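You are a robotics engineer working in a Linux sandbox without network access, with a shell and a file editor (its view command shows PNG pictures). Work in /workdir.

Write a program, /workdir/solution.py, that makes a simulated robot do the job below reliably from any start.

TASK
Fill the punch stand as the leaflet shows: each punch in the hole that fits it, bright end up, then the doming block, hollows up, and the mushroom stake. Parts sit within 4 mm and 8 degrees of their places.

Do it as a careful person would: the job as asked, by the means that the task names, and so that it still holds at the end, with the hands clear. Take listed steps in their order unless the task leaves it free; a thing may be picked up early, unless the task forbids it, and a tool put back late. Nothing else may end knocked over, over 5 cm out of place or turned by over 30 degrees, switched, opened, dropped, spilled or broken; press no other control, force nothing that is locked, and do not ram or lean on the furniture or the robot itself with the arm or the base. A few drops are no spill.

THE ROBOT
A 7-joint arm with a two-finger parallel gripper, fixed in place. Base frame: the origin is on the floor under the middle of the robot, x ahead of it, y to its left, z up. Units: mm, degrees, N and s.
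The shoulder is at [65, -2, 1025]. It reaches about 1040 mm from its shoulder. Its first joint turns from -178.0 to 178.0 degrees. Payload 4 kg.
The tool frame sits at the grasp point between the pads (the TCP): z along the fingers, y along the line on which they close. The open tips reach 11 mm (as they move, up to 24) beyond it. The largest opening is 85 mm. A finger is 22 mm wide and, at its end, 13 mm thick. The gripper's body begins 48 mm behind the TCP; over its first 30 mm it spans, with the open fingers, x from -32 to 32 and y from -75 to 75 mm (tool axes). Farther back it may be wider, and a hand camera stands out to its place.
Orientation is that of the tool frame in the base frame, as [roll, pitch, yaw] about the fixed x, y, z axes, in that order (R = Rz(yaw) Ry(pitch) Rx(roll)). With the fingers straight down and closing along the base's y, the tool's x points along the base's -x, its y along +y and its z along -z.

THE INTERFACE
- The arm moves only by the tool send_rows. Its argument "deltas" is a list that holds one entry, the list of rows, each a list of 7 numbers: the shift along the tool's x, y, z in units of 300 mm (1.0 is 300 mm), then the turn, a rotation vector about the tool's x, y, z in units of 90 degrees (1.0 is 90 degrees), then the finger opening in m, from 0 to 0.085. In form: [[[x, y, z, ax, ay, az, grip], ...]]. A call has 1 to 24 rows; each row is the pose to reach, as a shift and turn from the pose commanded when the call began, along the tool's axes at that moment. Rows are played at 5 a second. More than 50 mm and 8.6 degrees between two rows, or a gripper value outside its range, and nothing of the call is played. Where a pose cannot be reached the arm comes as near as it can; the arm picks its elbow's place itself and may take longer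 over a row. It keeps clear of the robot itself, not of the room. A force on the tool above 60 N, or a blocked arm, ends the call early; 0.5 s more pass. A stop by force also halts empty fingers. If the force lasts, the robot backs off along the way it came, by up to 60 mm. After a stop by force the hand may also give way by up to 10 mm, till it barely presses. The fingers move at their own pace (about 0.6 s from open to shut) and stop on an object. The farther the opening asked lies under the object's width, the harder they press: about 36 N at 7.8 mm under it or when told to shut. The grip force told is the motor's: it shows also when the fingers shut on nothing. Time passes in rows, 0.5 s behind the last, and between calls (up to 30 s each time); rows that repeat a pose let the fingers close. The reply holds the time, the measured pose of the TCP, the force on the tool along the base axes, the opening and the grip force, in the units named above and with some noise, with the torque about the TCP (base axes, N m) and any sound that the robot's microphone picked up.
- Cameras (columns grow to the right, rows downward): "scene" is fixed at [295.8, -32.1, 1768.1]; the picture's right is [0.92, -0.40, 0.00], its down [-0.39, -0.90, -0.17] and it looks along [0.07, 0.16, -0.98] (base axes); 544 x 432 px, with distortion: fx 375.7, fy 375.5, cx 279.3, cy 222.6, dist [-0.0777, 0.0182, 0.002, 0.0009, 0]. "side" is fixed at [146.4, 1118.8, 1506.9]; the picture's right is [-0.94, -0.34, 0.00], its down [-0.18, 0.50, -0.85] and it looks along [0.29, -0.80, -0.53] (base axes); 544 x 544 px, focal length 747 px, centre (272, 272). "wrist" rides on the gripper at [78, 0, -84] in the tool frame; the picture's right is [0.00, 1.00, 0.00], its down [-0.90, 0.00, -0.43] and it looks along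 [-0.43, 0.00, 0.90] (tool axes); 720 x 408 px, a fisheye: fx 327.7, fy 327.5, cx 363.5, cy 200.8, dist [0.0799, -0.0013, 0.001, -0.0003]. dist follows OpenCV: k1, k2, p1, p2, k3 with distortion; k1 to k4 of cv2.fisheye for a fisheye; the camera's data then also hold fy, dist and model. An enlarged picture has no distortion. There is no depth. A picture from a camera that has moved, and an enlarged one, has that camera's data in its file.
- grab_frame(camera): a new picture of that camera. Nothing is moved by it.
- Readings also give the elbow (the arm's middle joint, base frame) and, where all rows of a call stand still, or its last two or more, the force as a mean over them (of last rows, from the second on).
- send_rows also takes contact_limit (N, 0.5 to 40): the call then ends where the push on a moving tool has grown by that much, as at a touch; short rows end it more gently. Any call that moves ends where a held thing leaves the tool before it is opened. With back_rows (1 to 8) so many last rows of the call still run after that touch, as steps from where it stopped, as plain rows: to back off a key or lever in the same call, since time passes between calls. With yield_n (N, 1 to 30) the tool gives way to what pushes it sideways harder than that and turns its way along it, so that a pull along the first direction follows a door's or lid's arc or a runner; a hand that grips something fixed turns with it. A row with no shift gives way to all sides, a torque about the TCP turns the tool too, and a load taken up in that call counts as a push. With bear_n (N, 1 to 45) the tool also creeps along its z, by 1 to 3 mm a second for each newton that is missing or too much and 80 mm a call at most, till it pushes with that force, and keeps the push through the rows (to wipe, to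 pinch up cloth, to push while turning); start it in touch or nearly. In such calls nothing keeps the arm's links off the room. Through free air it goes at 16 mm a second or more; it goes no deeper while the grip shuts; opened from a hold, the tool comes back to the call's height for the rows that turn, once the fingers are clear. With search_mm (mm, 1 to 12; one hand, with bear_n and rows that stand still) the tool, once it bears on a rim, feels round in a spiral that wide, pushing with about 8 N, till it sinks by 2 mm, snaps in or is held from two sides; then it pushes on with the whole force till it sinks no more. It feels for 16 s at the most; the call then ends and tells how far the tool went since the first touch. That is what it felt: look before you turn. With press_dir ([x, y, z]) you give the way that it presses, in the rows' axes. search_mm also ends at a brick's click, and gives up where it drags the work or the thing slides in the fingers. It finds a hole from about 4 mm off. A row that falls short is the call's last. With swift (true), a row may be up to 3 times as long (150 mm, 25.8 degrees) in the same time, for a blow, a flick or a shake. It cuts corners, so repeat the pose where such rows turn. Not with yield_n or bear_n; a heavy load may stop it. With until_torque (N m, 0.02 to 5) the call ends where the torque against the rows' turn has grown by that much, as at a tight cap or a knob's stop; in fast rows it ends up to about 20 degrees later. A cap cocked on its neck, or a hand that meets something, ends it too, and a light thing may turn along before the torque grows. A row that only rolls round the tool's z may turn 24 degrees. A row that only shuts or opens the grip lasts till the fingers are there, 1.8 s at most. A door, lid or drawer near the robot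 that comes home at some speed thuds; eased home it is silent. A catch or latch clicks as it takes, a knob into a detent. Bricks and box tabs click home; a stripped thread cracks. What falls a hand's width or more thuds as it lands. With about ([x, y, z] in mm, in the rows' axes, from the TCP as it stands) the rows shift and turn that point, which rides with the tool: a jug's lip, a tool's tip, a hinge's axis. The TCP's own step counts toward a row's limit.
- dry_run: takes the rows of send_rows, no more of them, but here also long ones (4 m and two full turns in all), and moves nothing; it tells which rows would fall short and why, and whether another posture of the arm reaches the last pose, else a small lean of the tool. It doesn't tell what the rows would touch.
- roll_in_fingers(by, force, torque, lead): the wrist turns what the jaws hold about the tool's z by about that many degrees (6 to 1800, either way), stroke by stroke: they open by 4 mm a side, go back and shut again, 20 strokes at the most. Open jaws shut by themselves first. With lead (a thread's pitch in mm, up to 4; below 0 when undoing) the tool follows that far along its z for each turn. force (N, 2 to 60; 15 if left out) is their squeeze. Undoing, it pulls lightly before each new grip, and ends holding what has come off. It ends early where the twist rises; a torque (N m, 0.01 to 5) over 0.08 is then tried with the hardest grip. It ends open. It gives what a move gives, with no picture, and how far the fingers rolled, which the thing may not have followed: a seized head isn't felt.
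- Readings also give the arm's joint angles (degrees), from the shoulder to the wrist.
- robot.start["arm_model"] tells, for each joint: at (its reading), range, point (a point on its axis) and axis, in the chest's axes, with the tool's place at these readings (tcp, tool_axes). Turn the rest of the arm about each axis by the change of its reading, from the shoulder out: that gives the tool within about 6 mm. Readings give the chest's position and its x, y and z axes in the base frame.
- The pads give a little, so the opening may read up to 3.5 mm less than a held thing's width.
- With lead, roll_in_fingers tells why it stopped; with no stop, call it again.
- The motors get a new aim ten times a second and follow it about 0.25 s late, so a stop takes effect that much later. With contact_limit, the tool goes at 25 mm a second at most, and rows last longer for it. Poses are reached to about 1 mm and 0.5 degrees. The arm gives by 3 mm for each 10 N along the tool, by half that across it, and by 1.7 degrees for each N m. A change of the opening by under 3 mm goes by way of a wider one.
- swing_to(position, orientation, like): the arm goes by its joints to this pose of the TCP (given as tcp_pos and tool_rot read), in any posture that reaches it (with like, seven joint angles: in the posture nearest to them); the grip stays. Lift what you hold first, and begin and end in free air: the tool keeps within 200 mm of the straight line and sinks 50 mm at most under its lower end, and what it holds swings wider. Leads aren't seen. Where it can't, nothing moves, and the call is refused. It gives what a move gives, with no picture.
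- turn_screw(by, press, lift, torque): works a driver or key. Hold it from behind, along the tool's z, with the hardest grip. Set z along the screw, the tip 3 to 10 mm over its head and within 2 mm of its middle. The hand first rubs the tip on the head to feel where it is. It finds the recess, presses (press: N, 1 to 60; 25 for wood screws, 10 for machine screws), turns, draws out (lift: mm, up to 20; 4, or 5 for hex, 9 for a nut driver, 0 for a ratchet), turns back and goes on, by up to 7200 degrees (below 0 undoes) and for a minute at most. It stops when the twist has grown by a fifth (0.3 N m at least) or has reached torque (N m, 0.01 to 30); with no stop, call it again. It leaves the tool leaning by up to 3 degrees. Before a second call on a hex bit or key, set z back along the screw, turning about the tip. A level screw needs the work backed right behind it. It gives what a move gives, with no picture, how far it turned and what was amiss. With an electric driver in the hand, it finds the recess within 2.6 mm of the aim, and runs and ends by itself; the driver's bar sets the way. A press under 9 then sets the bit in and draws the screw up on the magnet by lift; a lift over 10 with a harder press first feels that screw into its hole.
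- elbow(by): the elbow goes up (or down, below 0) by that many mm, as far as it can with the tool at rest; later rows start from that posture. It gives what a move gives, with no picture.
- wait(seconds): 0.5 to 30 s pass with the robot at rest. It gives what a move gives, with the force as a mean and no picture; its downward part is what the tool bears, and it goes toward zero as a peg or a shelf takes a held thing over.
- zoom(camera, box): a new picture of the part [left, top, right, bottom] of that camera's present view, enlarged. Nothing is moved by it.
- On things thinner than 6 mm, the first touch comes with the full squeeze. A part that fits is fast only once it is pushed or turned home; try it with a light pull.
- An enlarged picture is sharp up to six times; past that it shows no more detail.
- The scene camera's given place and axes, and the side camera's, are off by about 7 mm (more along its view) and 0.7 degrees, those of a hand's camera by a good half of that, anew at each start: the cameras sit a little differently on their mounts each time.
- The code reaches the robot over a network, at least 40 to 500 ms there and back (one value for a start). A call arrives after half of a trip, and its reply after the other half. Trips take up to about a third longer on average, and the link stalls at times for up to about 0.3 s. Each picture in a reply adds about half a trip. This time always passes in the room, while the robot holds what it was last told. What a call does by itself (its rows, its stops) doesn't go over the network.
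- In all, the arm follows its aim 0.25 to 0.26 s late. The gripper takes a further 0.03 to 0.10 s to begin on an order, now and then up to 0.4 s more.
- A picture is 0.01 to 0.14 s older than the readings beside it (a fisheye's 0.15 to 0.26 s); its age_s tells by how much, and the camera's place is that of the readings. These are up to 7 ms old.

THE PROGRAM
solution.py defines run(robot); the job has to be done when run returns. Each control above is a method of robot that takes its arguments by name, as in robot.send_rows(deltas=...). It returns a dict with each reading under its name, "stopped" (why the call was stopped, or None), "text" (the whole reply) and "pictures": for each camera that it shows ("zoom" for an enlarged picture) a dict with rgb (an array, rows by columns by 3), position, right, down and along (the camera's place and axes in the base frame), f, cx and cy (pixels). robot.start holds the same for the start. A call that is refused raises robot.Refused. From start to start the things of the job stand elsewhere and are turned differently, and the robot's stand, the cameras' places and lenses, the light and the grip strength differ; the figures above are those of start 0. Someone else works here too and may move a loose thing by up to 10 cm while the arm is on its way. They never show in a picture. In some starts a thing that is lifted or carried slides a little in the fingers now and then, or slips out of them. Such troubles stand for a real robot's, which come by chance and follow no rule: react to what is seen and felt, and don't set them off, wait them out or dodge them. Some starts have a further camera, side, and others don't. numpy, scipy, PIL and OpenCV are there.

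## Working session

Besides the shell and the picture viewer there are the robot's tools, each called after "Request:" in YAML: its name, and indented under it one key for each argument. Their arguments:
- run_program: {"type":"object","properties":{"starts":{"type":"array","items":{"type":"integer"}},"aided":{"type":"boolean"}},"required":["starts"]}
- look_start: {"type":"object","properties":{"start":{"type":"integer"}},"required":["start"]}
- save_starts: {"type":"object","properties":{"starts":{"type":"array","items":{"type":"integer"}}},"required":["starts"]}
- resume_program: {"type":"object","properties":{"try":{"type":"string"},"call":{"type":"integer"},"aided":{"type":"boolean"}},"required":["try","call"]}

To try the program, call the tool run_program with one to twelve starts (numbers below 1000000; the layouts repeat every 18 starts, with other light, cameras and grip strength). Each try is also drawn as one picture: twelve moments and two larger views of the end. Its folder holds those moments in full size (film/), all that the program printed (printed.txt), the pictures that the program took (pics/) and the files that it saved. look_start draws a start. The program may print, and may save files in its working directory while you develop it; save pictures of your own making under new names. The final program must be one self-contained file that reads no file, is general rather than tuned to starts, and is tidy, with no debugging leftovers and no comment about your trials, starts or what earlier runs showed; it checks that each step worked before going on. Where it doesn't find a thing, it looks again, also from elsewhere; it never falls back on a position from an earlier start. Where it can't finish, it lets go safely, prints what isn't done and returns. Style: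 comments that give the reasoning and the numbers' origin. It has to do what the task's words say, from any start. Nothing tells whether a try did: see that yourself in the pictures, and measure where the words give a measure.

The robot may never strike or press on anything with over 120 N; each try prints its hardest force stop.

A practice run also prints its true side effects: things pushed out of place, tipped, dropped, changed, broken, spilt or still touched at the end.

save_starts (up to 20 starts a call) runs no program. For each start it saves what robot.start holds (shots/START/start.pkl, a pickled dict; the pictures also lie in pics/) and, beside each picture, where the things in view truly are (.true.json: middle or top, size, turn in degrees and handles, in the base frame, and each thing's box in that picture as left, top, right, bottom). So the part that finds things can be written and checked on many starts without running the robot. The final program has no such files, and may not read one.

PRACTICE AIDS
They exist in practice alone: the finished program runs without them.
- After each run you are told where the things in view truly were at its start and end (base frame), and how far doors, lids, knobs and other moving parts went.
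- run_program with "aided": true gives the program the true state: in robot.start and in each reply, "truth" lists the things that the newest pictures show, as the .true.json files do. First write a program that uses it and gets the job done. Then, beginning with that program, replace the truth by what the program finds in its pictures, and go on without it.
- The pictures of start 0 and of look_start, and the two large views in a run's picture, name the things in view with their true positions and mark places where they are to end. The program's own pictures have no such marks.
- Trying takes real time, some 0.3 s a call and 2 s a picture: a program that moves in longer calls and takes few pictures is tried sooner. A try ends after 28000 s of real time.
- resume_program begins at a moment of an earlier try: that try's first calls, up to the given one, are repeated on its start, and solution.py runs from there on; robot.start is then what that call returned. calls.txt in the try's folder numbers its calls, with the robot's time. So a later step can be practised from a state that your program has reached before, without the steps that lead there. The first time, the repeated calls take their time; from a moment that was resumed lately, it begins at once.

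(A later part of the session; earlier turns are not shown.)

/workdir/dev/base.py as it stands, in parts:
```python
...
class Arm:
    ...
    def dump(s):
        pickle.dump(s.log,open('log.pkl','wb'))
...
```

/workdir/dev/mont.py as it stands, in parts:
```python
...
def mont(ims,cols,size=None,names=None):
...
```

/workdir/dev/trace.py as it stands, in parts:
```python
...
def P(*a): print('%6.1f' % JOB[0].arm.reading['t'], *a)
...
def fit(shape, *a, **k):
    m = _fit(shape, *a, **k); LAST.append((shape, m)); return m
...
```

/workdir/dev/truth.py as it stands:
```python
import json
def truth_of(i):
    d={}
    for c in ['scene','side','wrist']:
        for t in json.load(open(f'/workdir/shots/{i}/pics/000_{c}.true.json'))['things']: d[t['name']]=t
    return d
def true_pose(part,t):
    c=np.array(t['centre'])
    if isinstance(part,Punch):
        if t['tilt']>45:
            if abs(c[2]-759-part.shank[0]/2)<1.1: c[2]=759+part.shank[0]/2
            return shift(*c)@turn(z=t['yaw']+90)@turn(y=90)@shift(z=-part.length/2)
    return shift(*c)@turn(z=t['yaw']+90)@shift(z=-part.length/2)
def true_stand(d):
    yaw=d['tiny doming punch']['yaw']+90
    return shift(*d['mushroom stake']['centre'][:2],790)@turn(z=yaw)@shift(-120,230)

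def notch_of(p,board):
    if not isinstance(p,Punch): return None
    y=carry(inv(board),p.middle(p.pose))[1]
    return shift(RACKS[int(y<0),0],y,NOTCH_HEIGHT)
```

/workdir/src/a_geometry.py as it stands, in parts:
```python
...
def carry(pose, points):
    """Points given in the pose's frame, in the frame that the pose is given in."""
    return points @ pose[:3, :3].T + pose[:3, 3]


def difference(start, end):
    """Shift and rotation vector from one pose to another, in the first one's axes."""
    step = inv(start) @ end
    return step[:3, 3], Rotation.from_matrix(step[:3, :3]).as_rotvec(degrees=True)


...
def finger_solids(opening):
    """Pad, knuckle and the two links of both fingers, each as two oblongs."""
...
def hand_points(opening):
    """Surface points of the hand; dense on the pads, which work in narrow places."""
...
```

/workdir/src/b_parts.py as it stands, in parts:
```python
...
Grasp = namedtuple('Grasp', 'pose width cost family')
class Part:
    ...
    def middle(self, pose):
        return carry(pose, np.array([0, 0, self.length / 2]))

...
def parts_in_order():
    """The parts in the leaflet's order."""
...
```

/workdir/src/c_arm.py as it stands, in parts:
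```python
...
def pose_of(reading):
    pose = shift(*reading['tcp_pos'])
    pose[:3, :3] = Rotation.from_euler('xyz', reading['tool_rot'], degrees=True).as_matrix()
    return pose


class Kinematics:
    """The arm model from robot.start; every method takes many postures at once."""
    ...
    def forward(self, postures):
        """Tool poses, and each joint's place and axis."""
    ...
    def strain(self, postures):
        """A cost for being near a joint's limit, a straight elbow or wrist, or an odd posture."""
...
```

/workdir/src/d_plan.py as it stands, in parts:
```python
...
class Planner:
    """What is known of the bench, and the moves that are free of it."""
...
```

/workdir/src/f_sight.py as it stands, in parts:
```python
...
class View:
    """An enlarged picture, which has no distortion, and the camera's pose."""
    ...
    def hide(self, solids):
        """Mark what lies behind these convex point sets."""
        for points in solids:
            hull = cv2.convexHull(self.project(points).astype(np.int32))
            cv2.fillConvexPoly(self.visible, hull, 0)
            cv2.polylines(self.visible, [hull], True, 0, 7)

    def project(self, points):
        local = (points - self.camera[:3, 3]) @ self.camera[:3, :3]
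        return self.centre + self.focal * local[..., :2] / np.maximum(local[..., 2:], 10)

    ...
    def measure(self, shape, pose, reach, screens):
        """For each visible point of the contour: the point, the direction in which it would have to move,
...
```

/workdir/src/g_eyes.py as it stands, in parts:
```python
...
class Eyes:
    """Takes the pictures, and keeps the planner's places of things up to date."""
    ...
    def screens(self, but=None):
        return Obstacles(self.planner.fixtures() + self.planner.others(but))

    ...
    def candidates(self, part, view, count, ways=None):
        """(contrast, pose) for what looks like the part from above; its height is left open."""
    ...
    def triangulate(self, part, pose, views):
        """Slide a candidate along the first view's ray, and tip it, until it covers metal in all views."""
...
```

View /workdir/v/a.png

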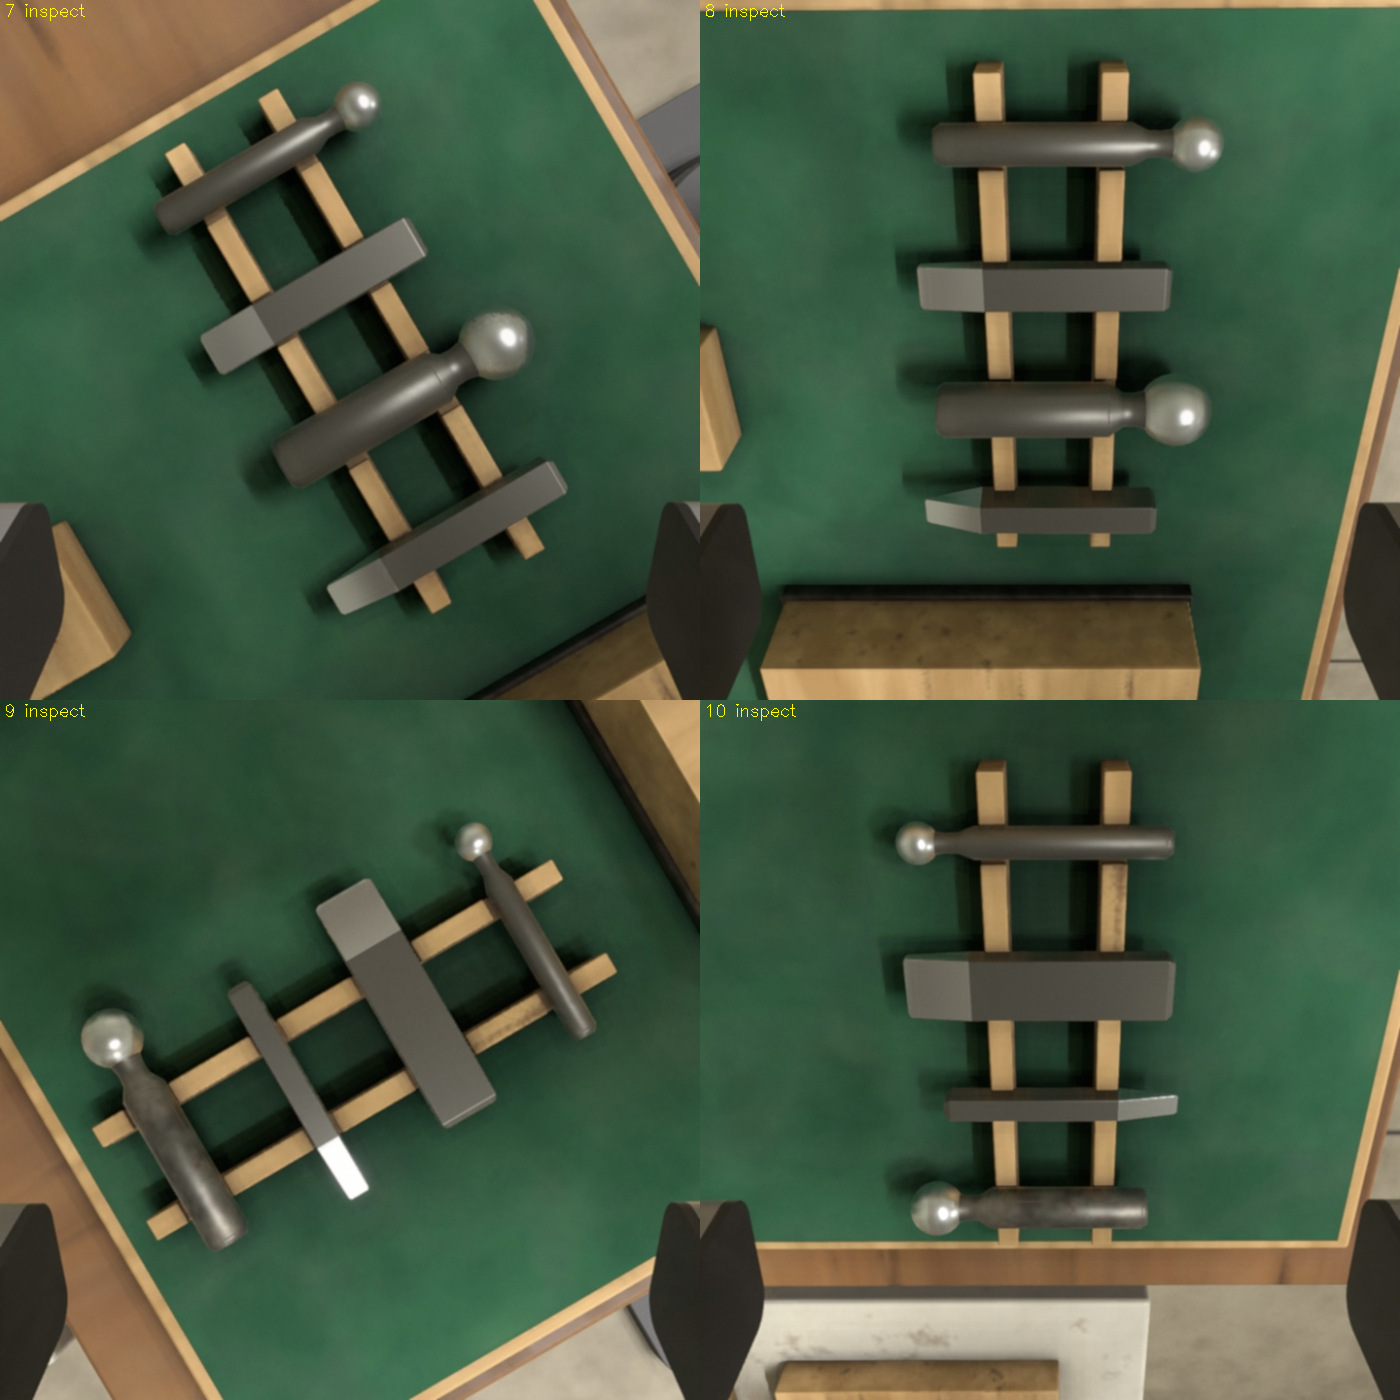

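```bash
cd /workdir && cat > dev/p0.py <<'E'
import pickle,time,sys,json,glob
for f in sorted(glob.glob('src/[a-h]_*.py')): exec(compile(open(f).read(),f,'exec'))
exec(open('dev/truth.py').read())
sys.path.insert(0,'dev'); from mont import mont
np.set_printoptions(precision=1,suppress=True,linewidth=170)
class FA: pass
def load(run): return pickle.load(open(f'runs/{run}/log.pkl','rb'))
def view_of(e):
    p=dict(e['pic']); p['rgb']=cv2.imdecode(p['png'],1); v=View(p,e['mount'])
    v.hide(carry(e['tool'],np.vstack(s)) for s in finger_solids(e['width']))
    v.target,v.radius=e['target'],e['radius']
    return v
def state(e,start=0):
    st=pickle.load(open(f'shots/{start%18}/start.pkl','rb'))
    parts=parts_in_order(); P=Planner(Kinematics(st),parts); P.stand,P.board=e['stand'],e['board']
    for p,a,b,c in zip(parts,e['poses'],e['sure'],e['notches']): p.pose,p.sure,p.notch=a,b,c
    arm=FA(); arm.pose=e['tool']; arm.width=e['width']; arm.posture=e['posture']; arm.part=None
    if e['k']!='': arm.part=parts[e['k']]; arm.grasp=Grasp(*e['grasp'])
    E=Eyes(arm,P); E.mount,E.plain=e['mount'],e['plain']
    return parts,P,E
def draw(v,items,reach=0.55):
    im=np.ascontiguousarray(v.image[...,::-1].clip(0,255).astype(np.uint8))
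    for shape,pose,*b in items:
        local,_,off,s=v.measure(shape,pose,reach,b[0] if b else None)
        for p,x in zip(v.project(carry(v.camera,local)),s):
            cv2.circle(im,(int(p[0]*16),int(p[1]*16)),24,(0,int(255*x),int(255*(1-x))),-1,cv2.LINE_AA,4)
    return im
E
cat > dev/p4.py <<'E'
exec(open('dev/p0.py').read())
L=load('008_start18'); parts,P,E=state(L[9]); views=[view_of(L[9]),view_of(L[10])]
part=parts[7]; print([ (t['name'],t['centre'],t['yaw']) for t in L[9]['truth'] if 'broad' in t['name']])
for c,pose in E.candidates(part,views[0],3):
    t=E.triangulate(part,pose,views); m=fit(part,t,views,4,(5,5,5,6,6,9),E.screens(part))
    print(round(c,2),part.middle(pose),pose[:3,2],'|',part.middle(t),t[:3,2],'|',round(m.score),round(m.quality,2),part.middle(m.pose),m.pose[:3,2],m.pose[:3,0])
E
export OMP_NUM_THREADS=1 OPENBLAS_NUM_THREADS=1; python3 dev/p4.py
```

```text
[('broad planisher', [452.0, 333.0, 763.0], -90.0)]
0.67 [453.  331.4 757. ] [1. 0. 0.] | [452.8 332.3 769. ] [ 1.   0.  -0.1] | 159 0.91 [451.7 332.7 763.4] [1. 0. 0.] [ 0. -0. -1.]
0.67 [453.  331.4 757. ] [-1.  0.  0.] | [452.8 332.1 766. ] [-1.   0.   0.1] | 128 0.81 [451.7 332.7 763.3] [-1. -0.  0.] [-0. -0. -1.]
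0.55 [459.  431.9 757. ] [1. 0. 0.] | [458.4 428.  772. ] [ 1.   0.  -0.1] | 32 0.5 [456.1 429.5 769.6] [ 1.  0. -0.] [-0.   0.2 -1. ]
0.55 [459.  431.9 757. ] [-1.  0.  0.] | [459.  431.9 757. ] [-1.   0.   0.1] | -24 0.32 [457.3 431.9 757.9] [-1.  -0.   0.2] [-0.2  0.2 -1. ]
0.51 [310.5 350.9 757. ] [0.5 0.9 0. ] | [297.9 350.5 730. ] [0.5 0.9 0. ] | -5 0.14 [299.7 352.4 728.7] [ 0.5  0.9 -0. ] [-0. -0. -1.]
0.51 [310.5 350.9 757. ] [-0.5 -0.9  0. ] | [297.9 350.5 730. ] [-0.5 -0.9  0. ] | -7 0.01 [297.9 349.  730. ] [-0.5 -0.9  0. ] [-0. -0. -1.]
0.66 [450.  284.9 763.5] [-1.  0.  0.] | [450.  283.4 757.5] [-1.   0.   0.1] | 9 0.43 [449.2 282.7 759.2] [-1. -0.  0.] [ 0.  -1.   0.2]
0.66 [450.  284.9 763.5] [1. 0. 0.] | [450.  283.4 757.5] [1.  0.  0.1] | 15 0.45 [449.1 282.5 758.2] [1.  0.  0.1] [-0.   1.  -0.2]
0.63 [441.  380.9 763.5] [-1.  0.  0.] | [440.8 381.4 757.5] [-1.  0.  0.] | 70 0.65 [442.  381.3 756.3] [-1.  0. -0.] [-0.  -1.  -0.1]
0.63 [441.  380.9 763.5] [1. 0. 0.] | [440.8 381.4 757.5] [1.  0.  0.1] | 26 0.49 [442.1 381.3 756.5] [1. 0. 0.] [-0.  1.  0.]
0.56 [465.  380.9 763.5] [1. 0. 0.] | [460.3 380.9 765.4] [ 0.9  0.  -0.4] | 10 0.44 [461.6 380.7 764.5] [ 0.9  0.  -0.4] [-0.   1.   0.1]
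0.56 [465.  380.9 763.5] [-1.  0.  0.] | [460.5 381.1 762.4] [-0.9  0.   0.4] | -7 0.37 [460.3 380.8 761.7] [-0.9 -0.   0.3] [ 0.  -1.  -0.1]
```

```bash
cd /workdir && cut -c1-220 runs/008_start18/printed.txt | grep -n "broad\|recognise #9\|recognise #7" | head -20; cut -c1-220 runs/008_start18/printed.txt | sed -n 1,14p; diff <(cat src/*.py dev/trace.py) runs/008_start18/solution.py | head
```

```text
2:  71.3 recognise #7 [ 446.8 -153.1  764.5] 72 fits 17 s
7: 100.5 recognise #9 [447.  356.9 764.5] 36 fits 8 s
11:          broad planis [(127, 0.81, 116), (70, 0.65, 84)] at [451.7 332.7 763.3] board [-49.6 230.8  18.8] axis [-1.  0.  0.] sure True err [-0.3 -0.3  0.3] tilt 90 yaw -90.0
90: 749.4 PLAN broad planisher seat (0, 26, True, False) tip [ 0.1 36.8] cost 1.5 short 0.0 [ 72.  57. -13. 126. -79. -73.  -0.] [-29.  26. -45. 134. -88. -21. -95.] 1 s
99:          broad planis [(16, 0.83, 0), (0, 0.0, 0)] NOT FOUND
101:          broad planis [(35, 0.62, 45), (35, 0.62, 45)] NOT FOUND
103:          broad planis [(43, 0.54, 64), (30, 0.49, 64)] NOT FOUND
105:          broad planis [(9, 0.43, 54), (9, 0.43, 44)] NOT FOUND
107:          broad planis [(17, 0.47, 50), (16, 0.46, 53)] NOT FOUND
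109:          broad planis [(15, 0.44, 74), (7, 0.42, 66)] NOT FOUND
111:          broad planis [(-9, 0.36, 15), (-11, 0.36, 19)] NOT FOUND
113:          broad planis [(-38, 0.01, 0), (-41, 0.01, 0)] NOT FOUND
115:          broad planis [(-16, 0.12, 0), (-38, 0.1, 5)] NOT FOUND
117:          broad planis [(0, 0.4, 8), (-5, 0.38, 15)] NOT FOUND
118:1021.0 recognise #71 [ 263.  -258.7  769.5] 12 fits 3 s
119:          broad planis [(-28, 0.02, 1), (-57, 0.05, 1)] NOT FOUND
120:1042.0 recognise #73 [601.1 372.3 769.5] 12 fits 2 s
121:          broad planis [(-17, 0.34, 31), (-21, 0.13, 4)] NOT FOUND
122:1065.6 recognise #75 [ 413.2 -348.2  769.5] 12 fits 2 s
123:          broad planis [(-12, 0.01, 0), (-13, 0.01, 0)] NOT FOUND
  58.4 bench [477.1 102.1 789.5] mount [ 1.  -1.4  1.8] [-0.3 -0.3  0.1] q [0.92, 0.45, 0.22, 0.26, 0.9, 0.91, 0.81, 0.92, 0.78, 0.78] board [ 24.9  -0.  -45. ] [ 0.  -0.   0.2]
  71.3 recognise #7 [ 446.8 -153.1  764.5] 72 fits 17 s
          small doming [(110, 0.78, 111), (29, 0.5, 48)] at [ 438.7 -226.6  764.7] board [ -64.2 -328.5   20.1] axis [-1.  0.  0.] sure True err [-0.3 -0.6 -0.3] tilt 90 yaw 90.0
          big doming p [(125, 0.79, 122), (9, 0.43, 63)] at [ 439.1 -130.9  767.9] board [ -63.5 -232.8   23.4] axis [-1.  0.  0.] sure True err [ 0.1  0.1 -1.1] tilt 90 yaw 90.0
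          wide liner [(142, 0.87, 130), (116, 0.79, 106)] at [452.2 -80.7 764.5] board [ -50.2 -182.6   20. ] axis [ 1. -0. -0.] sure True err [ 0.2  0.3 -0.5] tilt 90 yaw -90.0
          slim planish [(152, 0.94, 131), (121, 0.82, 107)] at [ 449.6 -177.2  761.7] board [ -53.1 -279.1   17.2] axis [ 1. -0.  0.] sure True err [-0.4 -0.2 -0.3] tilt 90 yaw -90.0
 100.5 recognise #9 [447.  356.9 764.5] 36 fits 8 s
          tiny doming  [(112, 0.82, 109), (48, 0.58, 74)] at [452.8 283.7 764.1] board [-48.6 181.8  19.6] axis [ 1. -0. -0.] sure True err [-0.2 -0.3  0.1] tilt 90 yaw -90.0
          medium domin [(131, 0.83, 121), (21, 0.47, 64)] at [457.2 427.4 766.4] board [-43.7 325.5  21.9] axis [ 1. -0.  0.] sure True err [ 0.2 -0.6 -0.6] tilt 90 yaw -90.0
          narrow liner [(131, 0.9, 115), (78, 0.7, 71)] at [444.4 380.8 763.2] board [-56.7 278.9  18.7] axis [-1.  0.  0.] sure True err [ 0.4 -0.2  0.2] tilt 90 yaw 90.0
          broad planis [(127, 0.81, 116), (70, 0.65, 84)] at [451.7 332.7 763.3] board [-49.6 230.8  18.8] axis [-1.  0.  0.] sure True err [-0.3 -0.3  0.3] tilt 90 yaw -90.0
 125.8 recognise #11 [651.2 398.3 769.5] 78 fits 22 s
          doming block [(233, 0.86, 209), (137, 0.91, 116)] at [653.1 399.1 757.1] board [152.1 296.6  12.6] axis [ 0. -0.  1.] sure True err [ 0.1  0.1 -0.9] tilt 0 yaw -82.0
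 162.4 recognise #13 [ 597.6 -127.7  769.5] 14 fits 5 s
```

```bash
cd /workdir && cp solution.py dev/last_full.py && cat > dev/exp2.py <<'E'

import pickle
np.set_printoptions(precision=0, suppress=True, linewidth=200)
def run(robot):
    K = Kinematics(robot.start); R = []
    state = dict(r=robot.start)
    def now(): return np.array(state['r']['joint angles'])
    def go(q, like=True, tag=''):
        q = np.array(q, float); pose = K.pose(q); a = now()
        ang = Rotation.from_matrix(pose[:3, :3]).as_euler('xyz', degrees=True)
        try:
            state['r'] = robot.swing_to(position=pose[:3, 3].tolist(), orientation=ang.tolist(), **({'like': q.tolist()} if like else {}))
            R.append((a, q, now(), None)); ok = True
            if tag or np.abs(now() - q).max() > 5: print(tag, 'ok', q, '->', now(), pose[:3, 3], state['r']['stopped'])
        except robot.Refused as e:
            R.append((a, q, None, str(e))); print(tag, 'REFUSED', a, q, pose[:3, 3], e); ok = False
        return ok
    def dry(q):
        off, sw = difference(pose_of(state['r']), K.pose(np.array(q, float)))
        try: print('   dry', robot.dry_run(deltas=[[[*map(float, off / 300), *map(float, sw / 90), 0.02]]])['text'][:400].replace('\n', ' | '))
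        except robot.Refused as e: print('   dry refused', e)
    robot.send_rows(deltas=[[[0, 0, 0, 0, 0, 0, 0.02]] * 2])
    pairs = [([36, -12, 10, 141, -58, 10, -6], [61, -3, -4, 141, -95, -36, -8]), ([32, 2, 12, 141, -47, 14, -5], [57, 9, -1, 141, -93, -28, -6]),
             ([79, 5, -10, 141, -85, -78, -10], [87, 31, -4, 136, -88, -104, -12])]
    go([50, 0, 0, 120, -30, 30, 0], tag='init')
    for A, B in pairs:
        for d in (0, 2, 4, 7, 12):
            a, b = np.array(A, float), np.array(B, float); a[3] -= d; b[3] -= d
            if not go(a, tag=f'A{d}'): dry(a); continue
            if not go(b, tag=f'B{d}'):
                dry(b)
                for s in (0.25, 0.5, 0.75, 1):
                    if not go(a + s * (b - a), tag=f'  part{s}'): break
    rng = np.random.default_rng(1); hand = hand_points(20); n = 0
    while n < 170:
        q = now() + rng.uniform(-1, 1, 7) * [25, 20, 25, 20, 45, 40, 60]
        if not (-20 < q[0] < 110 and abs(q[2]) < 60 and 115 < q[3] < 141 and abs(q[5]) < 113 and abs(q[4]) < 171 and abs(q[6]) < 171 and q[1] > -15): continue
        path = np.linspace(now(), q, 12); poses, places, _ = K.forward(path)
        low = min(carry(p, hand)[:, 2].min() for p in poses)
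        if low < 830 or not np.isfinite(K.strain(q[None])[0]) or places[:, 5, 2].min() < 880 or poses[-1, 2, 2] > -0.1 or poses[:, 0, 3].max() > 520 or poses[-1, 2, 3] > 1150: continue
        if norm(np.vstack([poses[:, :2, 3], places[:, 6, :2]]) - K.points[0, :2], axis=1).min() < 140: continue
        n += 1
        if not go(q): dry(q)
    pickle.dump(R, open('swings.pkl', 'wb'))
E
cat src/a_geometry.py src/b_parts.py src/c_arm.py dev/exp2.py > solution.py
```

```text
(no output)
```

Request:
run_program:
  starts: [22]

```text
start 22: the program ran to its end; ended at 521 s after 242 calls; force stops 0; side effects: none; picture: runs/009_start22/film.png
truly, at the start (base frame, mm): medium doming punch middle [357.0, 628.0, 767.0], turned -90.0 degrees; narrow liner middle [344.0, 581.0, 763.0], turned 90.0 degrees; broad planisher middle [352.0, 533.0, 763.0], turned -90.0 degrees; tiny doming punch middle [353.0, 484.0, 764.0], turned -90.0 degrees; wide liner middle [352.0, 119.0, 765.0], turned -90.0 degrees; big doming punch middle [339.0, 69.0, 769.0], turned 90.0 degrees; slim planisher middle [349.0, 23.0, 762.0], turned -90.0 degrees; small doming punch middle [339.0, -26.0, 765.0], turned 90.0 degrees; doming block middle [555.0, 588.0, 758.0], turned 72.0 degrees; mushroom stake middle [497.0, 72.0, 791.0], turned -90.0 degrees; punch stand middle [377.0, 302.0, 767.0], turned -90.0 degrees; green work board middle [402.0, 302.0, 749.0], turned -90.0 degrees
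truly, at the end (base frame, mm): medium doming punch middle [357.0, 628.0, 767.0], turned -90.0 degrees; narrow liner middle [344.0, 581.0, 763.0], turned 90.0 degrees; broad planisher middle [352.0, 533.0, 763.0], turned -90.0 degrees; tiny doming punch middle [353.0, 484.0, 764.0], turned -90.0 degrees; wide liner middle [352.0, 119.0, 765.0], turned -90.0 degrees; big doming punch middle [339.0, 69.0, 769.0], turned 90.0 degrees; slim planisher middle [349.0, 23.0, 762.0], turned -90.0 degrees; small doming punch middle [339.0, -26.0, 765.0], turned 90.0 degrees; doming block middle [555.0, 588.0, 758.0], turned 72.0 degrees; mushroom stake middle [497.0, 72.0, 791.0], turned -90.0 degrees; punch stand middle [377.0, 302.0, 767.0], turned -90.0 degrees; green work board middle [402.0, 302.0, 749.0], turned -90.0 degrees
 44. 133. -34.  71. 140.] [120. 197. 941.] None
 ok [  71.   -1.   21.  128.  -85.   38. -147.] -> [  64.   -1.   14.  128.  -85.   38. -147.] [ 187.  456. 1096.] None
 REFUSED [ 70.  18. -12. 118. -61.  85. -88.] [  82.   35.  -19.  135.  -27.   55. -133.] [-101.   85.  873.] it found no way there; nothing moved
   dry would fall short: row 1 (row 1: the arm would meet the robot's body; short by 235.0 mm and 46.0 degrees; no clear posture reaches the last pose from here)
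 REFUSED [ 70.  18. -12. 118. -61.  85. -88.] [ 90.  31.   5. 124. -20.  79. -50.] [-35. 121. 920.] it found no way there; nothing moved
   dry would fall short: row 1 (row 1: the arm would meet the robot's body; short by 153.0 mm and 31.0 degrees; no clear posture reaches the last pose from here)
 ok [ 98.  -2.   7. 135. -97. -28. -13.] -> [ 86.  -2.  -6. 134. -97. -28. -13.] [ 192.  410. 1034.] None
 REFUSED [ 86.  -2.  -6. 134. -97. -28. -13.] [ 105.   13.  -20.  122. -124.  -45.  -23.] [-16. 415. 967.] it found no way there; nothing moved
   dry would fall short: row 1 (row 1: the arm would meet the robot's body; short by 151.0 mm and 12.0 degrees; another posture of the arm reaches the last pose)
 ok [ 88.   3.  23. 138. -92.  -4.  58.] -> [ 81.   3.  15. 138. -87.  -5.  52.] [252. 373. 963.] None
 ok [ 98.   8.  34. 124. -48.  23.  41.] -> [ 93.   8.  27. 124. -46.  22.  39.] [175. 454. 986.] None
 ok [ 89.   6.  40. 131. -76.  40.  23.] -> [ 81.   5.  31. 130. -75.  38.  22.] [ 172.  427. 1008.] None
 ok [ 74.   6.  53. 124. -88.  36. -35.] -> [ 68.   6.  47. 124. -89.  35. -34.] [ 441.  354. 1083.] None
 ok [ 61.   2.  15. 121. -25. 106. -47.] -> [ 56.   2.   9. 121. -25. 106. -47.] [   8.  134. 1094.] None
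 ok [ 50.  10.  31. 123. -70.  91. -43.] -> [ 46.   9.  26. 123. -70.  90. -43.] [ 171.  362. 1130.] None
 REFUSED [ 46.   9.  26. 123. -70.  90. -43.] [ 60.  13.  11. 128. -36.  92.  -2.] [ -18.  190. 1032.] it found no way there; nothing moved
   dry would fall short: row 1 (row 1: the arm would meet the robot's body; short by 16.0 mm and 5.0 degrees; no clear posture reaches the last pose from here)
 REFUSED [ 44.  46.  30. 134. -30.  91.  48.] [ 63.  28.  11. 139. -53.  92.  52.] [ -87.  223. 1037.] it found no way there; nothing moved
   dry would fall short: row 1 (row 1: the arm would meet the robot's body; short by 118.0 mm and 20.0 degrees; no clear posture reaches the last pose from here; it does with the tool turned by [-2.0, -4.0, 14.0] degrees about the base axes)
```

```bash
cd /workdir && cp dev/last_full.py solution.py; cut -c1-250 runs/009_start22/printed.txt | grep -v "^ ok" | head -90
```

```text
init ok [ 50.   0.   0. 120. -30.  30.   0.] -> [ 56.  -0.   5. 120. -30.  30.  -1.] [ 280.  386. 1038.] None
A0 ok [ 36. -12.  10. 141. -58.  10.  -6.] -> [ 37. -12.  10. 141. -58.  10.  -6.] [ 378.  209. 1026.] None
B0 ok [ 61.  -3.  -4. 141. -95. -36.  -8.] -> [ 53.  -3. -12. 141. -94. -35.  -9.] [ 368.  235. 1016.] None
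A2 ok [ 36. -12.  10. 139. -58.  10.  -6.] -> [ 33. -12.   8. 139. -60.  11.  -4.] [ 391.  215. 1042.] None
B2 ok [ 61.  -3.  -4. 139. -95. -36.  -8.] -> [ 52.  -3. -13. 139. -95. -36.  -8.] [ 375.  249. 1029.] None
A4 ok [ 36. -12.  10. 137. -58.  10.  -6.] -> [ 36. -12.  10. 137. -58.  10.  -6.] [ 403.  221. 1059.] None
B4 ok [ 61.  -3.  -4. 137. -95. -36.  -8.] -> [ 55.  -3. -10. 137. -95. -35.  -8.] [ 381.  262. 1042.] None
A7 ok [ 36. -12.  10. 134. -58.  10.  -6.] -> [ 36. -12.  10. 134. -59.   9.  -6.] [ 421.  228. 1085.] None
B7 ok [ 61.  -3.  -4. 134. -95. -36.  -8.] -> [ 55.  -3.  -9. 134. -95. -35.  -8.] [ 389.  281. 1063.] None
A12 ok [ 36. -12.  10. 129. -58.  10.  -6.] -> [ 34. -12.   8. 129. -60.  10.  -4.] [ 448.  239. 1131.] None
B12 ok [ 61.  -3.  -4. 129. -95. -36.  -8.] -> [ 57.  -3.  -8. 129. -95. -36.  -8.] [ 402.  309. 1101.] None
A0 ok [ 32.   2.  12. 141. -47.  14.  -5.] -> [ 34.   2.  14. 141. -47.  14.  -5.] [366. 171. 924.] None
B0 ok [ 57.   9.  -1. 141. -93. -28.  -6.] -> [ 57.   9.  -1. 141. -93. -28.  -6.] [369. 224. 928.] None
A2 ok [ 32.   2.  12. 139. -47.  14.  -5.] -> [ 34.   2.  14. 139. -48.  14.  -4.] [383. 177. 935.] None
B2 ok [ 57.   9.  -1. 139. -93. -28.  -6.] -> [ 57.   9.  -1. 139. -93. -28.  -6.] [378. 239. 938.] None
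A4 ok [ 32.   2.  12. 137. -47.  14.  -5.] -> [ 36.   2.  16. 137. -48.  14.  -4.] [400. 183. 948.] None
B4 ok [ 57.   9.  -1. 137. -93. -28.  -6.] -> [ 59.   9.   2. 137. -94. -28.  -5.] [388. 253. 949.] None
A7 ok [ 32.   2.  12. 134. -47.  14.  -5.] -> [ 39.   2.  19. 134. -47.  14.  -6.] [424. 192. 968.] None
B7 ok [ 57.   9.  -1. 134. -93. -28.  -6.] -> [ 57.   9.  -1. 134. -93. -28.  -6.] [401. 275. 966.] None
A12 ok [ 32.   2.  12. 129. -47.  14.  -5.] -> [ 36.   2.  16. 129. -47.  14.  -5.] [ 461.  206. 1004.] None
B12 ok [ 57.   9.  -1. 129. -93. -28.  -6.] -> [ 56.   9.  -2. 129. -93. -28.  -7.] [422. 308. 999.] None
A0 ok [ 79.   5. -10. 141. -85. -78. -10.] -> [ 75.   5. -14. 141. -85. -78. -10.] [ 367.  263. 1141.] None
B0 REFUSED [ 75.   5. -14. 141. -85. -78. -10.] [  87.   31.   -4.  136.  -88. -104.  -12.] [ 361.  283. 1144.] it found no way there; nothing moved
   dry every row is in reach
  part0.25 ok [ 81.  12.  -8. 140. -86. -84. -10.] -> [ 79.  12. -11. 140. -86. -85. -11.] [ 372.  264. 1138.] None
  part0.5 ok [ 83.  18.  -7. 138. -86. -91. -11.] -> [ 82.  18.  -8. 139. -86. -91. -11.] [ 374.  268. 1139.] None
  part0.75 ok [ 85.  24.  -6. 137. -87. -98. -12.] -> [ 84.  25.  -6. 138. -87. -98. -12.] [ 370.  274. 1141.] None
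  part1 ok [  87.   31.   -4.  136.  -88. -104.  -12.] -> [  87.   31.   -5.  136.  -88. -104.  -12.] [ 361.  283. 1144.] None
A2 ok [ 79.   5. -10. 139. -85. -78. -10.] -> [ 80.   5. -10. 139. -85. -78. -10.] [ 367.  273. 1149.] None
B2 REFUSED [ 80.   5. -10. 139. -85. -78. -10.] [  87.   31.   -4.  134.  -88. -104.  -12.] [ 361.  291. 1147.] it found no way there; nothing moved
   dry every row is in reach
  part0.25 ok [ 81.  12.  -8. 138. -86. -84. -10.] -> [ 80.  11.  -9. 138. -86. -85. -10.] [ 373.  274. 1145.] None
  part0.5 ok [ 83.  18.  -7. 136. -86. -91. -11.] -> [ 82.  18.  -8. 136. -87. -91. -11.] [ 374.  277. 1144.] None
  part0.75 ok [ 85.  24.  -6. 135. -87. -98. -12.] -> [ 84.  25.  -7. 135. -87. -98. -12.] [ 370.  283. 1145.] None
  part1 ok [  87.   31.   -4.  134.  -88. -104.  -12.] -> [  88.   31.   -3.  134.  -88. -104.  -12.] [ 361.  291. 1147.] None
A4 ok [ 79.   5. -10. 137. -85. -78. -10.] -> [ 81.   5.  -8. 137. -85. -78. -10.] [ 367.  283. 1158.] None
B4 REFUSED [ 81.   5.  -8. 137. -85. -78. -10.] [  87.   31.   -4.  132.  -88. -104.  -12.] [ 361.  299. 1149.] it found no way there; nothing moved
   dry every row is in reach
  part0.25 ok [ 81.  12.  -8. 136. -86. -84. -10.] -> [ 82.  12.  -8. 136. -86. -84. -10.] [ 373.  284. 1152.] None
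  part0.5 ok [ 83.  18.  -7. 134. -86. -91. -11.] -> [ 83.  18.  -7. 134. -86. -91. -11.] [ 374.  287. 1149.] None
  part0.75 ok [ 85.  24.  -6. 133. -87. -98. -12.] -> [ 85.  25.  -6. 133. -87. -98. -12.] [ 370.  291. 1149.] None
  part1 ok [  87.   31.   -4.  132.  -88. -104.  -12.] -> [  87.   31.   -4.  132.  -88. -104.  -12.] [ 361.  299. 1149.] None
A7 ok [ 79.   5. -10. 134. -85. -78. -10.] -> [ 80.   5.  -9. 134. -85. -78. -10.] [ 368.  298. 1172.] None
B7 REFUSED [ 80.   5.  -9. 134. -85. -78. -10.] [  87.   31.   -4.  129.  -88. -104.  -12.] [ 361.  310. 1154.] it found no way there; nothing moved
   dry every row is in reach
  part0.25 ok [ 81.  12.  -8. 133. -86. -84. -10.] -> [ 81.  11.  -8. 133. -86. -84. -11.] [ 374.  298. 1163.] None
  part0.5 ok [ 83.  18.  -7. 132. -86. -91. -11.] -> [ 82.  18.  -8. 131. -87. -91. -11.] [ 375.  300. 1158.] None
  part0.75 ok [ 85.  24.  -6. 130. -87. -98. -12.] -> [ 84.  24.  -6. 130. -87. -98. -12.] [ 371.  304. 1155.] None
  part1 ok [  87.   31.   -4.  129.  -88. -104.  -12.] -> [  87.   31.   -4.  129.  -88. -104.  -12.] [ 361.  310. 1154.] None
A12 ok [ 79.   5. -10. 129. -85. -78. -10.] -> [ 80.   5. -10. 129. -85. -78. -10.] [ 369.  320. 1196.] None
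B12 REFUSED [ 80.   5. -10. 129. -85. -78. -10.] [  87.   31.   -4.  124.  -88. -104.  -12.] [ 362.  329. 1163.] it found no way there; nothing moved
   dry every row is in reach
  part0.25 ok [ 81.  12.  -8. 128. -86. -84. -10.] -> [ 80.  11.  -9. 128. -86. -84. -10.] [ 374.  321. 1184.] None
  part0.5 ok [ 83.  18.  -7. 126. -86. -91. -11.] -> [ 82.  18.  -8. 126. -87. -91. -11.] [ 375.  322. 1174.] None
  part0.75 ok [ 85.  24.  -6. 125. -87. -98. -12.] -> [ 84.  25.  -7. 125. -87. -98. -11.] [ 371.  325. 1167.] None
  part1 ok [  87.   31.   -4.  124.  -88. -104.  -12.] -> [  87.   31.   -4.  124.  -88. -104.  -12.] [ 362.  329. 1163.] None
 REFUSED [  87.   31.   -4.  124.  -88. -104.  -12.] [ 108.   13.   -2.  122. -127.  -92.   30.] [ 231.  247. 1088.] it found no way there; nothing moved
   dry every row is in reach
 REFUSED [ 76.  37. -26. 139. -72. -75. 137.] [  98.   18.  -45.  133. -108.  -67.  108.] [ 21. 362. 968.] it found no way there; nothing moved
   dry would fall short: row 1 (row 1: the arm would meet the robot's body; short by 172.0 mm and 30.0 degrees; another posture of the arm reaches the last pose)
 REFUSED [  74.   43.  -40.  134. -115. -106.  104.] [  96.   50.  -57.  132. -121.  -96.   90.] [ 92. 267. 893.] it found no way there; nothing moved
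   dry would fall short: row 1 (row 1: the arm would meet the robot's body; short by 42.0 mm and 6.0 degrees; no clear posture reaches the last pose from here; it does with the tool turned by [-5.0, 14.0, -2.0] degrees about the base axes)
 REFUSED [  57.   46.  -50.  132. -134.  -92.   46.] [ 77.  29. -56. 130. -99. -99.  18.] [ 178.  382. 1044.] it found no way there; nothing moved
   dry every row is in reach
 REFUSED [  56.   33.  -36.  128. -128. -105.  111.] [  74.   27.  -45.  140. -145.  -86.   96.] [200.  86. 966.] it found no way there; nothing moved
   dry would fall short: row 1 (row 1: the arm would meet the robot's body; short by 17.0 mm and 3.0 degrees; no clear posture reaches the last pose from here; it does with the tool turned by [7.0, 13.0, -2.0] degrees about the base axes)
 REFUSED [  38.   30.  -52.  130. -117.  -96.   61.] [  61.   10.  -56.  121. -153.  -78.   42.] [ 95. 215. 984.] it found no way there; nothing moved
   dry every row is in reach
 REFUSED [ 62.   4. -32. 138. -79.  41.  83.] [ 81.  -2. -33. 127. -83.  14.  65.] [-202.  403. 1079.] it found no way there; nothing moved
   dry would fall short: row 1 (row 1: the arm would meet the robot's body; short by 58.0 mm and 10.0 degrees; no clear posture reaches the last pose from here; it does with the tool turned by [0.0, 10.0, 11.0] degrees about the base axes)
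 REFUSED [ 83.  32. -15. 132. -98.  44. 166.] [102.  17. -25. 128. -73.  58. 170.] [-339.  118. 1034.] it found no way there; nothing moved
   dry every row is in reach
 REFUSED [ 82.  36. -21. 133. -61.  47. 136.] [ 82.  28. -15. 136. -42.  85. 136.] [-155.   49. 1033.] it found no way there; nothing moved
   dry would fall short: row 1 (row 1: the arm would meet the robot's body; short by 203.0 mm and 31.0 degrees; no clear posture reaches the last pose from here)
 REFUSED [ 45.  12.   8. 131. -13.  61. 130.] [ 53.  11. -13. 126. -45.  94. 159.] [ -89.  198. 1088.] it found no way there; nothing moved
   dry would fall short: row 1 (row 1: the arm would meet the robot's body; short by 109.0 mm and 23.0 degrees; no clear posture reaches the last pose from here)
 REFUSED [ 70.  18. -12. 118. -61.  85. -88.] [  82.   35.  -19.  135.  -27.   55. -133.] [-101.   85.  873.] it found no way there; nothing moved
   dry would fall short: row 1 (row 1: the arm would meet the robot's body; short by 235.0 mm and 46.0 degrees; no clear posture reaches the last pose from here)
 REFUSED [ 70.  18. -12. 118. -61.  85. -88.] [ 90.  31.   5. 124. -20.  79. -50.] [-35. 121. 920.] it found no way there; nothing moved
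   dry would fall short: row 1 (row 1: the arm would meet the robot's body; short by 153.0 mm and 31.0 degrees; no clear posture reaches the last pose from here)
 REFUSED [ 86.  -2.  -6. 134. -97. -28. -13.] [ 105.   13.  -20.  122. -124.  -45.  -23.] [-16. 415. 967.] it found no way there; nothing moved
   dry would fall short: row 1 (row 1: the arm would meet the robot's body; short by 151.0 mm and 12.0 degrees; another posture of the arm reaches the last pose)
 REFUSED [ 46.   9.  26. 123. -70.  90. -43.] [ 60.  13.  11. 128. -36.  92.  -2.] [ -18.  190. 1032.] it found no way there; nothing moved
   dry would fall short: row 1 (row 1: the arm would meet the robot's body; short by 16.0 mm and 5.0 degrees; no clear posture reaches the last pose from here)
 REFUSED [ 44.  46.  30. 134. -30.  91.  48.] [ 63.  28.  11. 139. -53.  92.  52.] [ -87.  223. 1037.] it found no way there; nothing moved
   dry would fall short: row 1 (row 1: the arm would meet the robot's body; short by 118.0 mm and 20.0 degrees; no clear posture reaches the last pose from here; it does with the tool turned by [-2.0, -4.0, 14.0] degrees about the base axes)
```

```bash
cd /workdir && cat > dev/p5.py <<'E'
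exec(open('dev/p0.py').read())
L=load('008_start22'); ims=[]
parts,P,E=state(L[52]); part=parts[6]
for i in (50,51): ims.append(draw(view_of(L[i]),[(part,part.pose,E.screens(part))]))
parts,P,E=state(L[85]); 
for i in (81,82,83,84):
    v=view_of(L[i]); ims.append(draw(v,[(p,p.pose,E.screens(p)) for p in parts if p is not parts[6]]))
cv2.imwrite('v/a.png',mont(ims,3,660,[50,51,81,82,83,84]))
E
export OMP_NUM_THREADS=1 OPENBLAS_NUM_THREADS=1; python3 dev/p5.py
```

```text
(no output)
```

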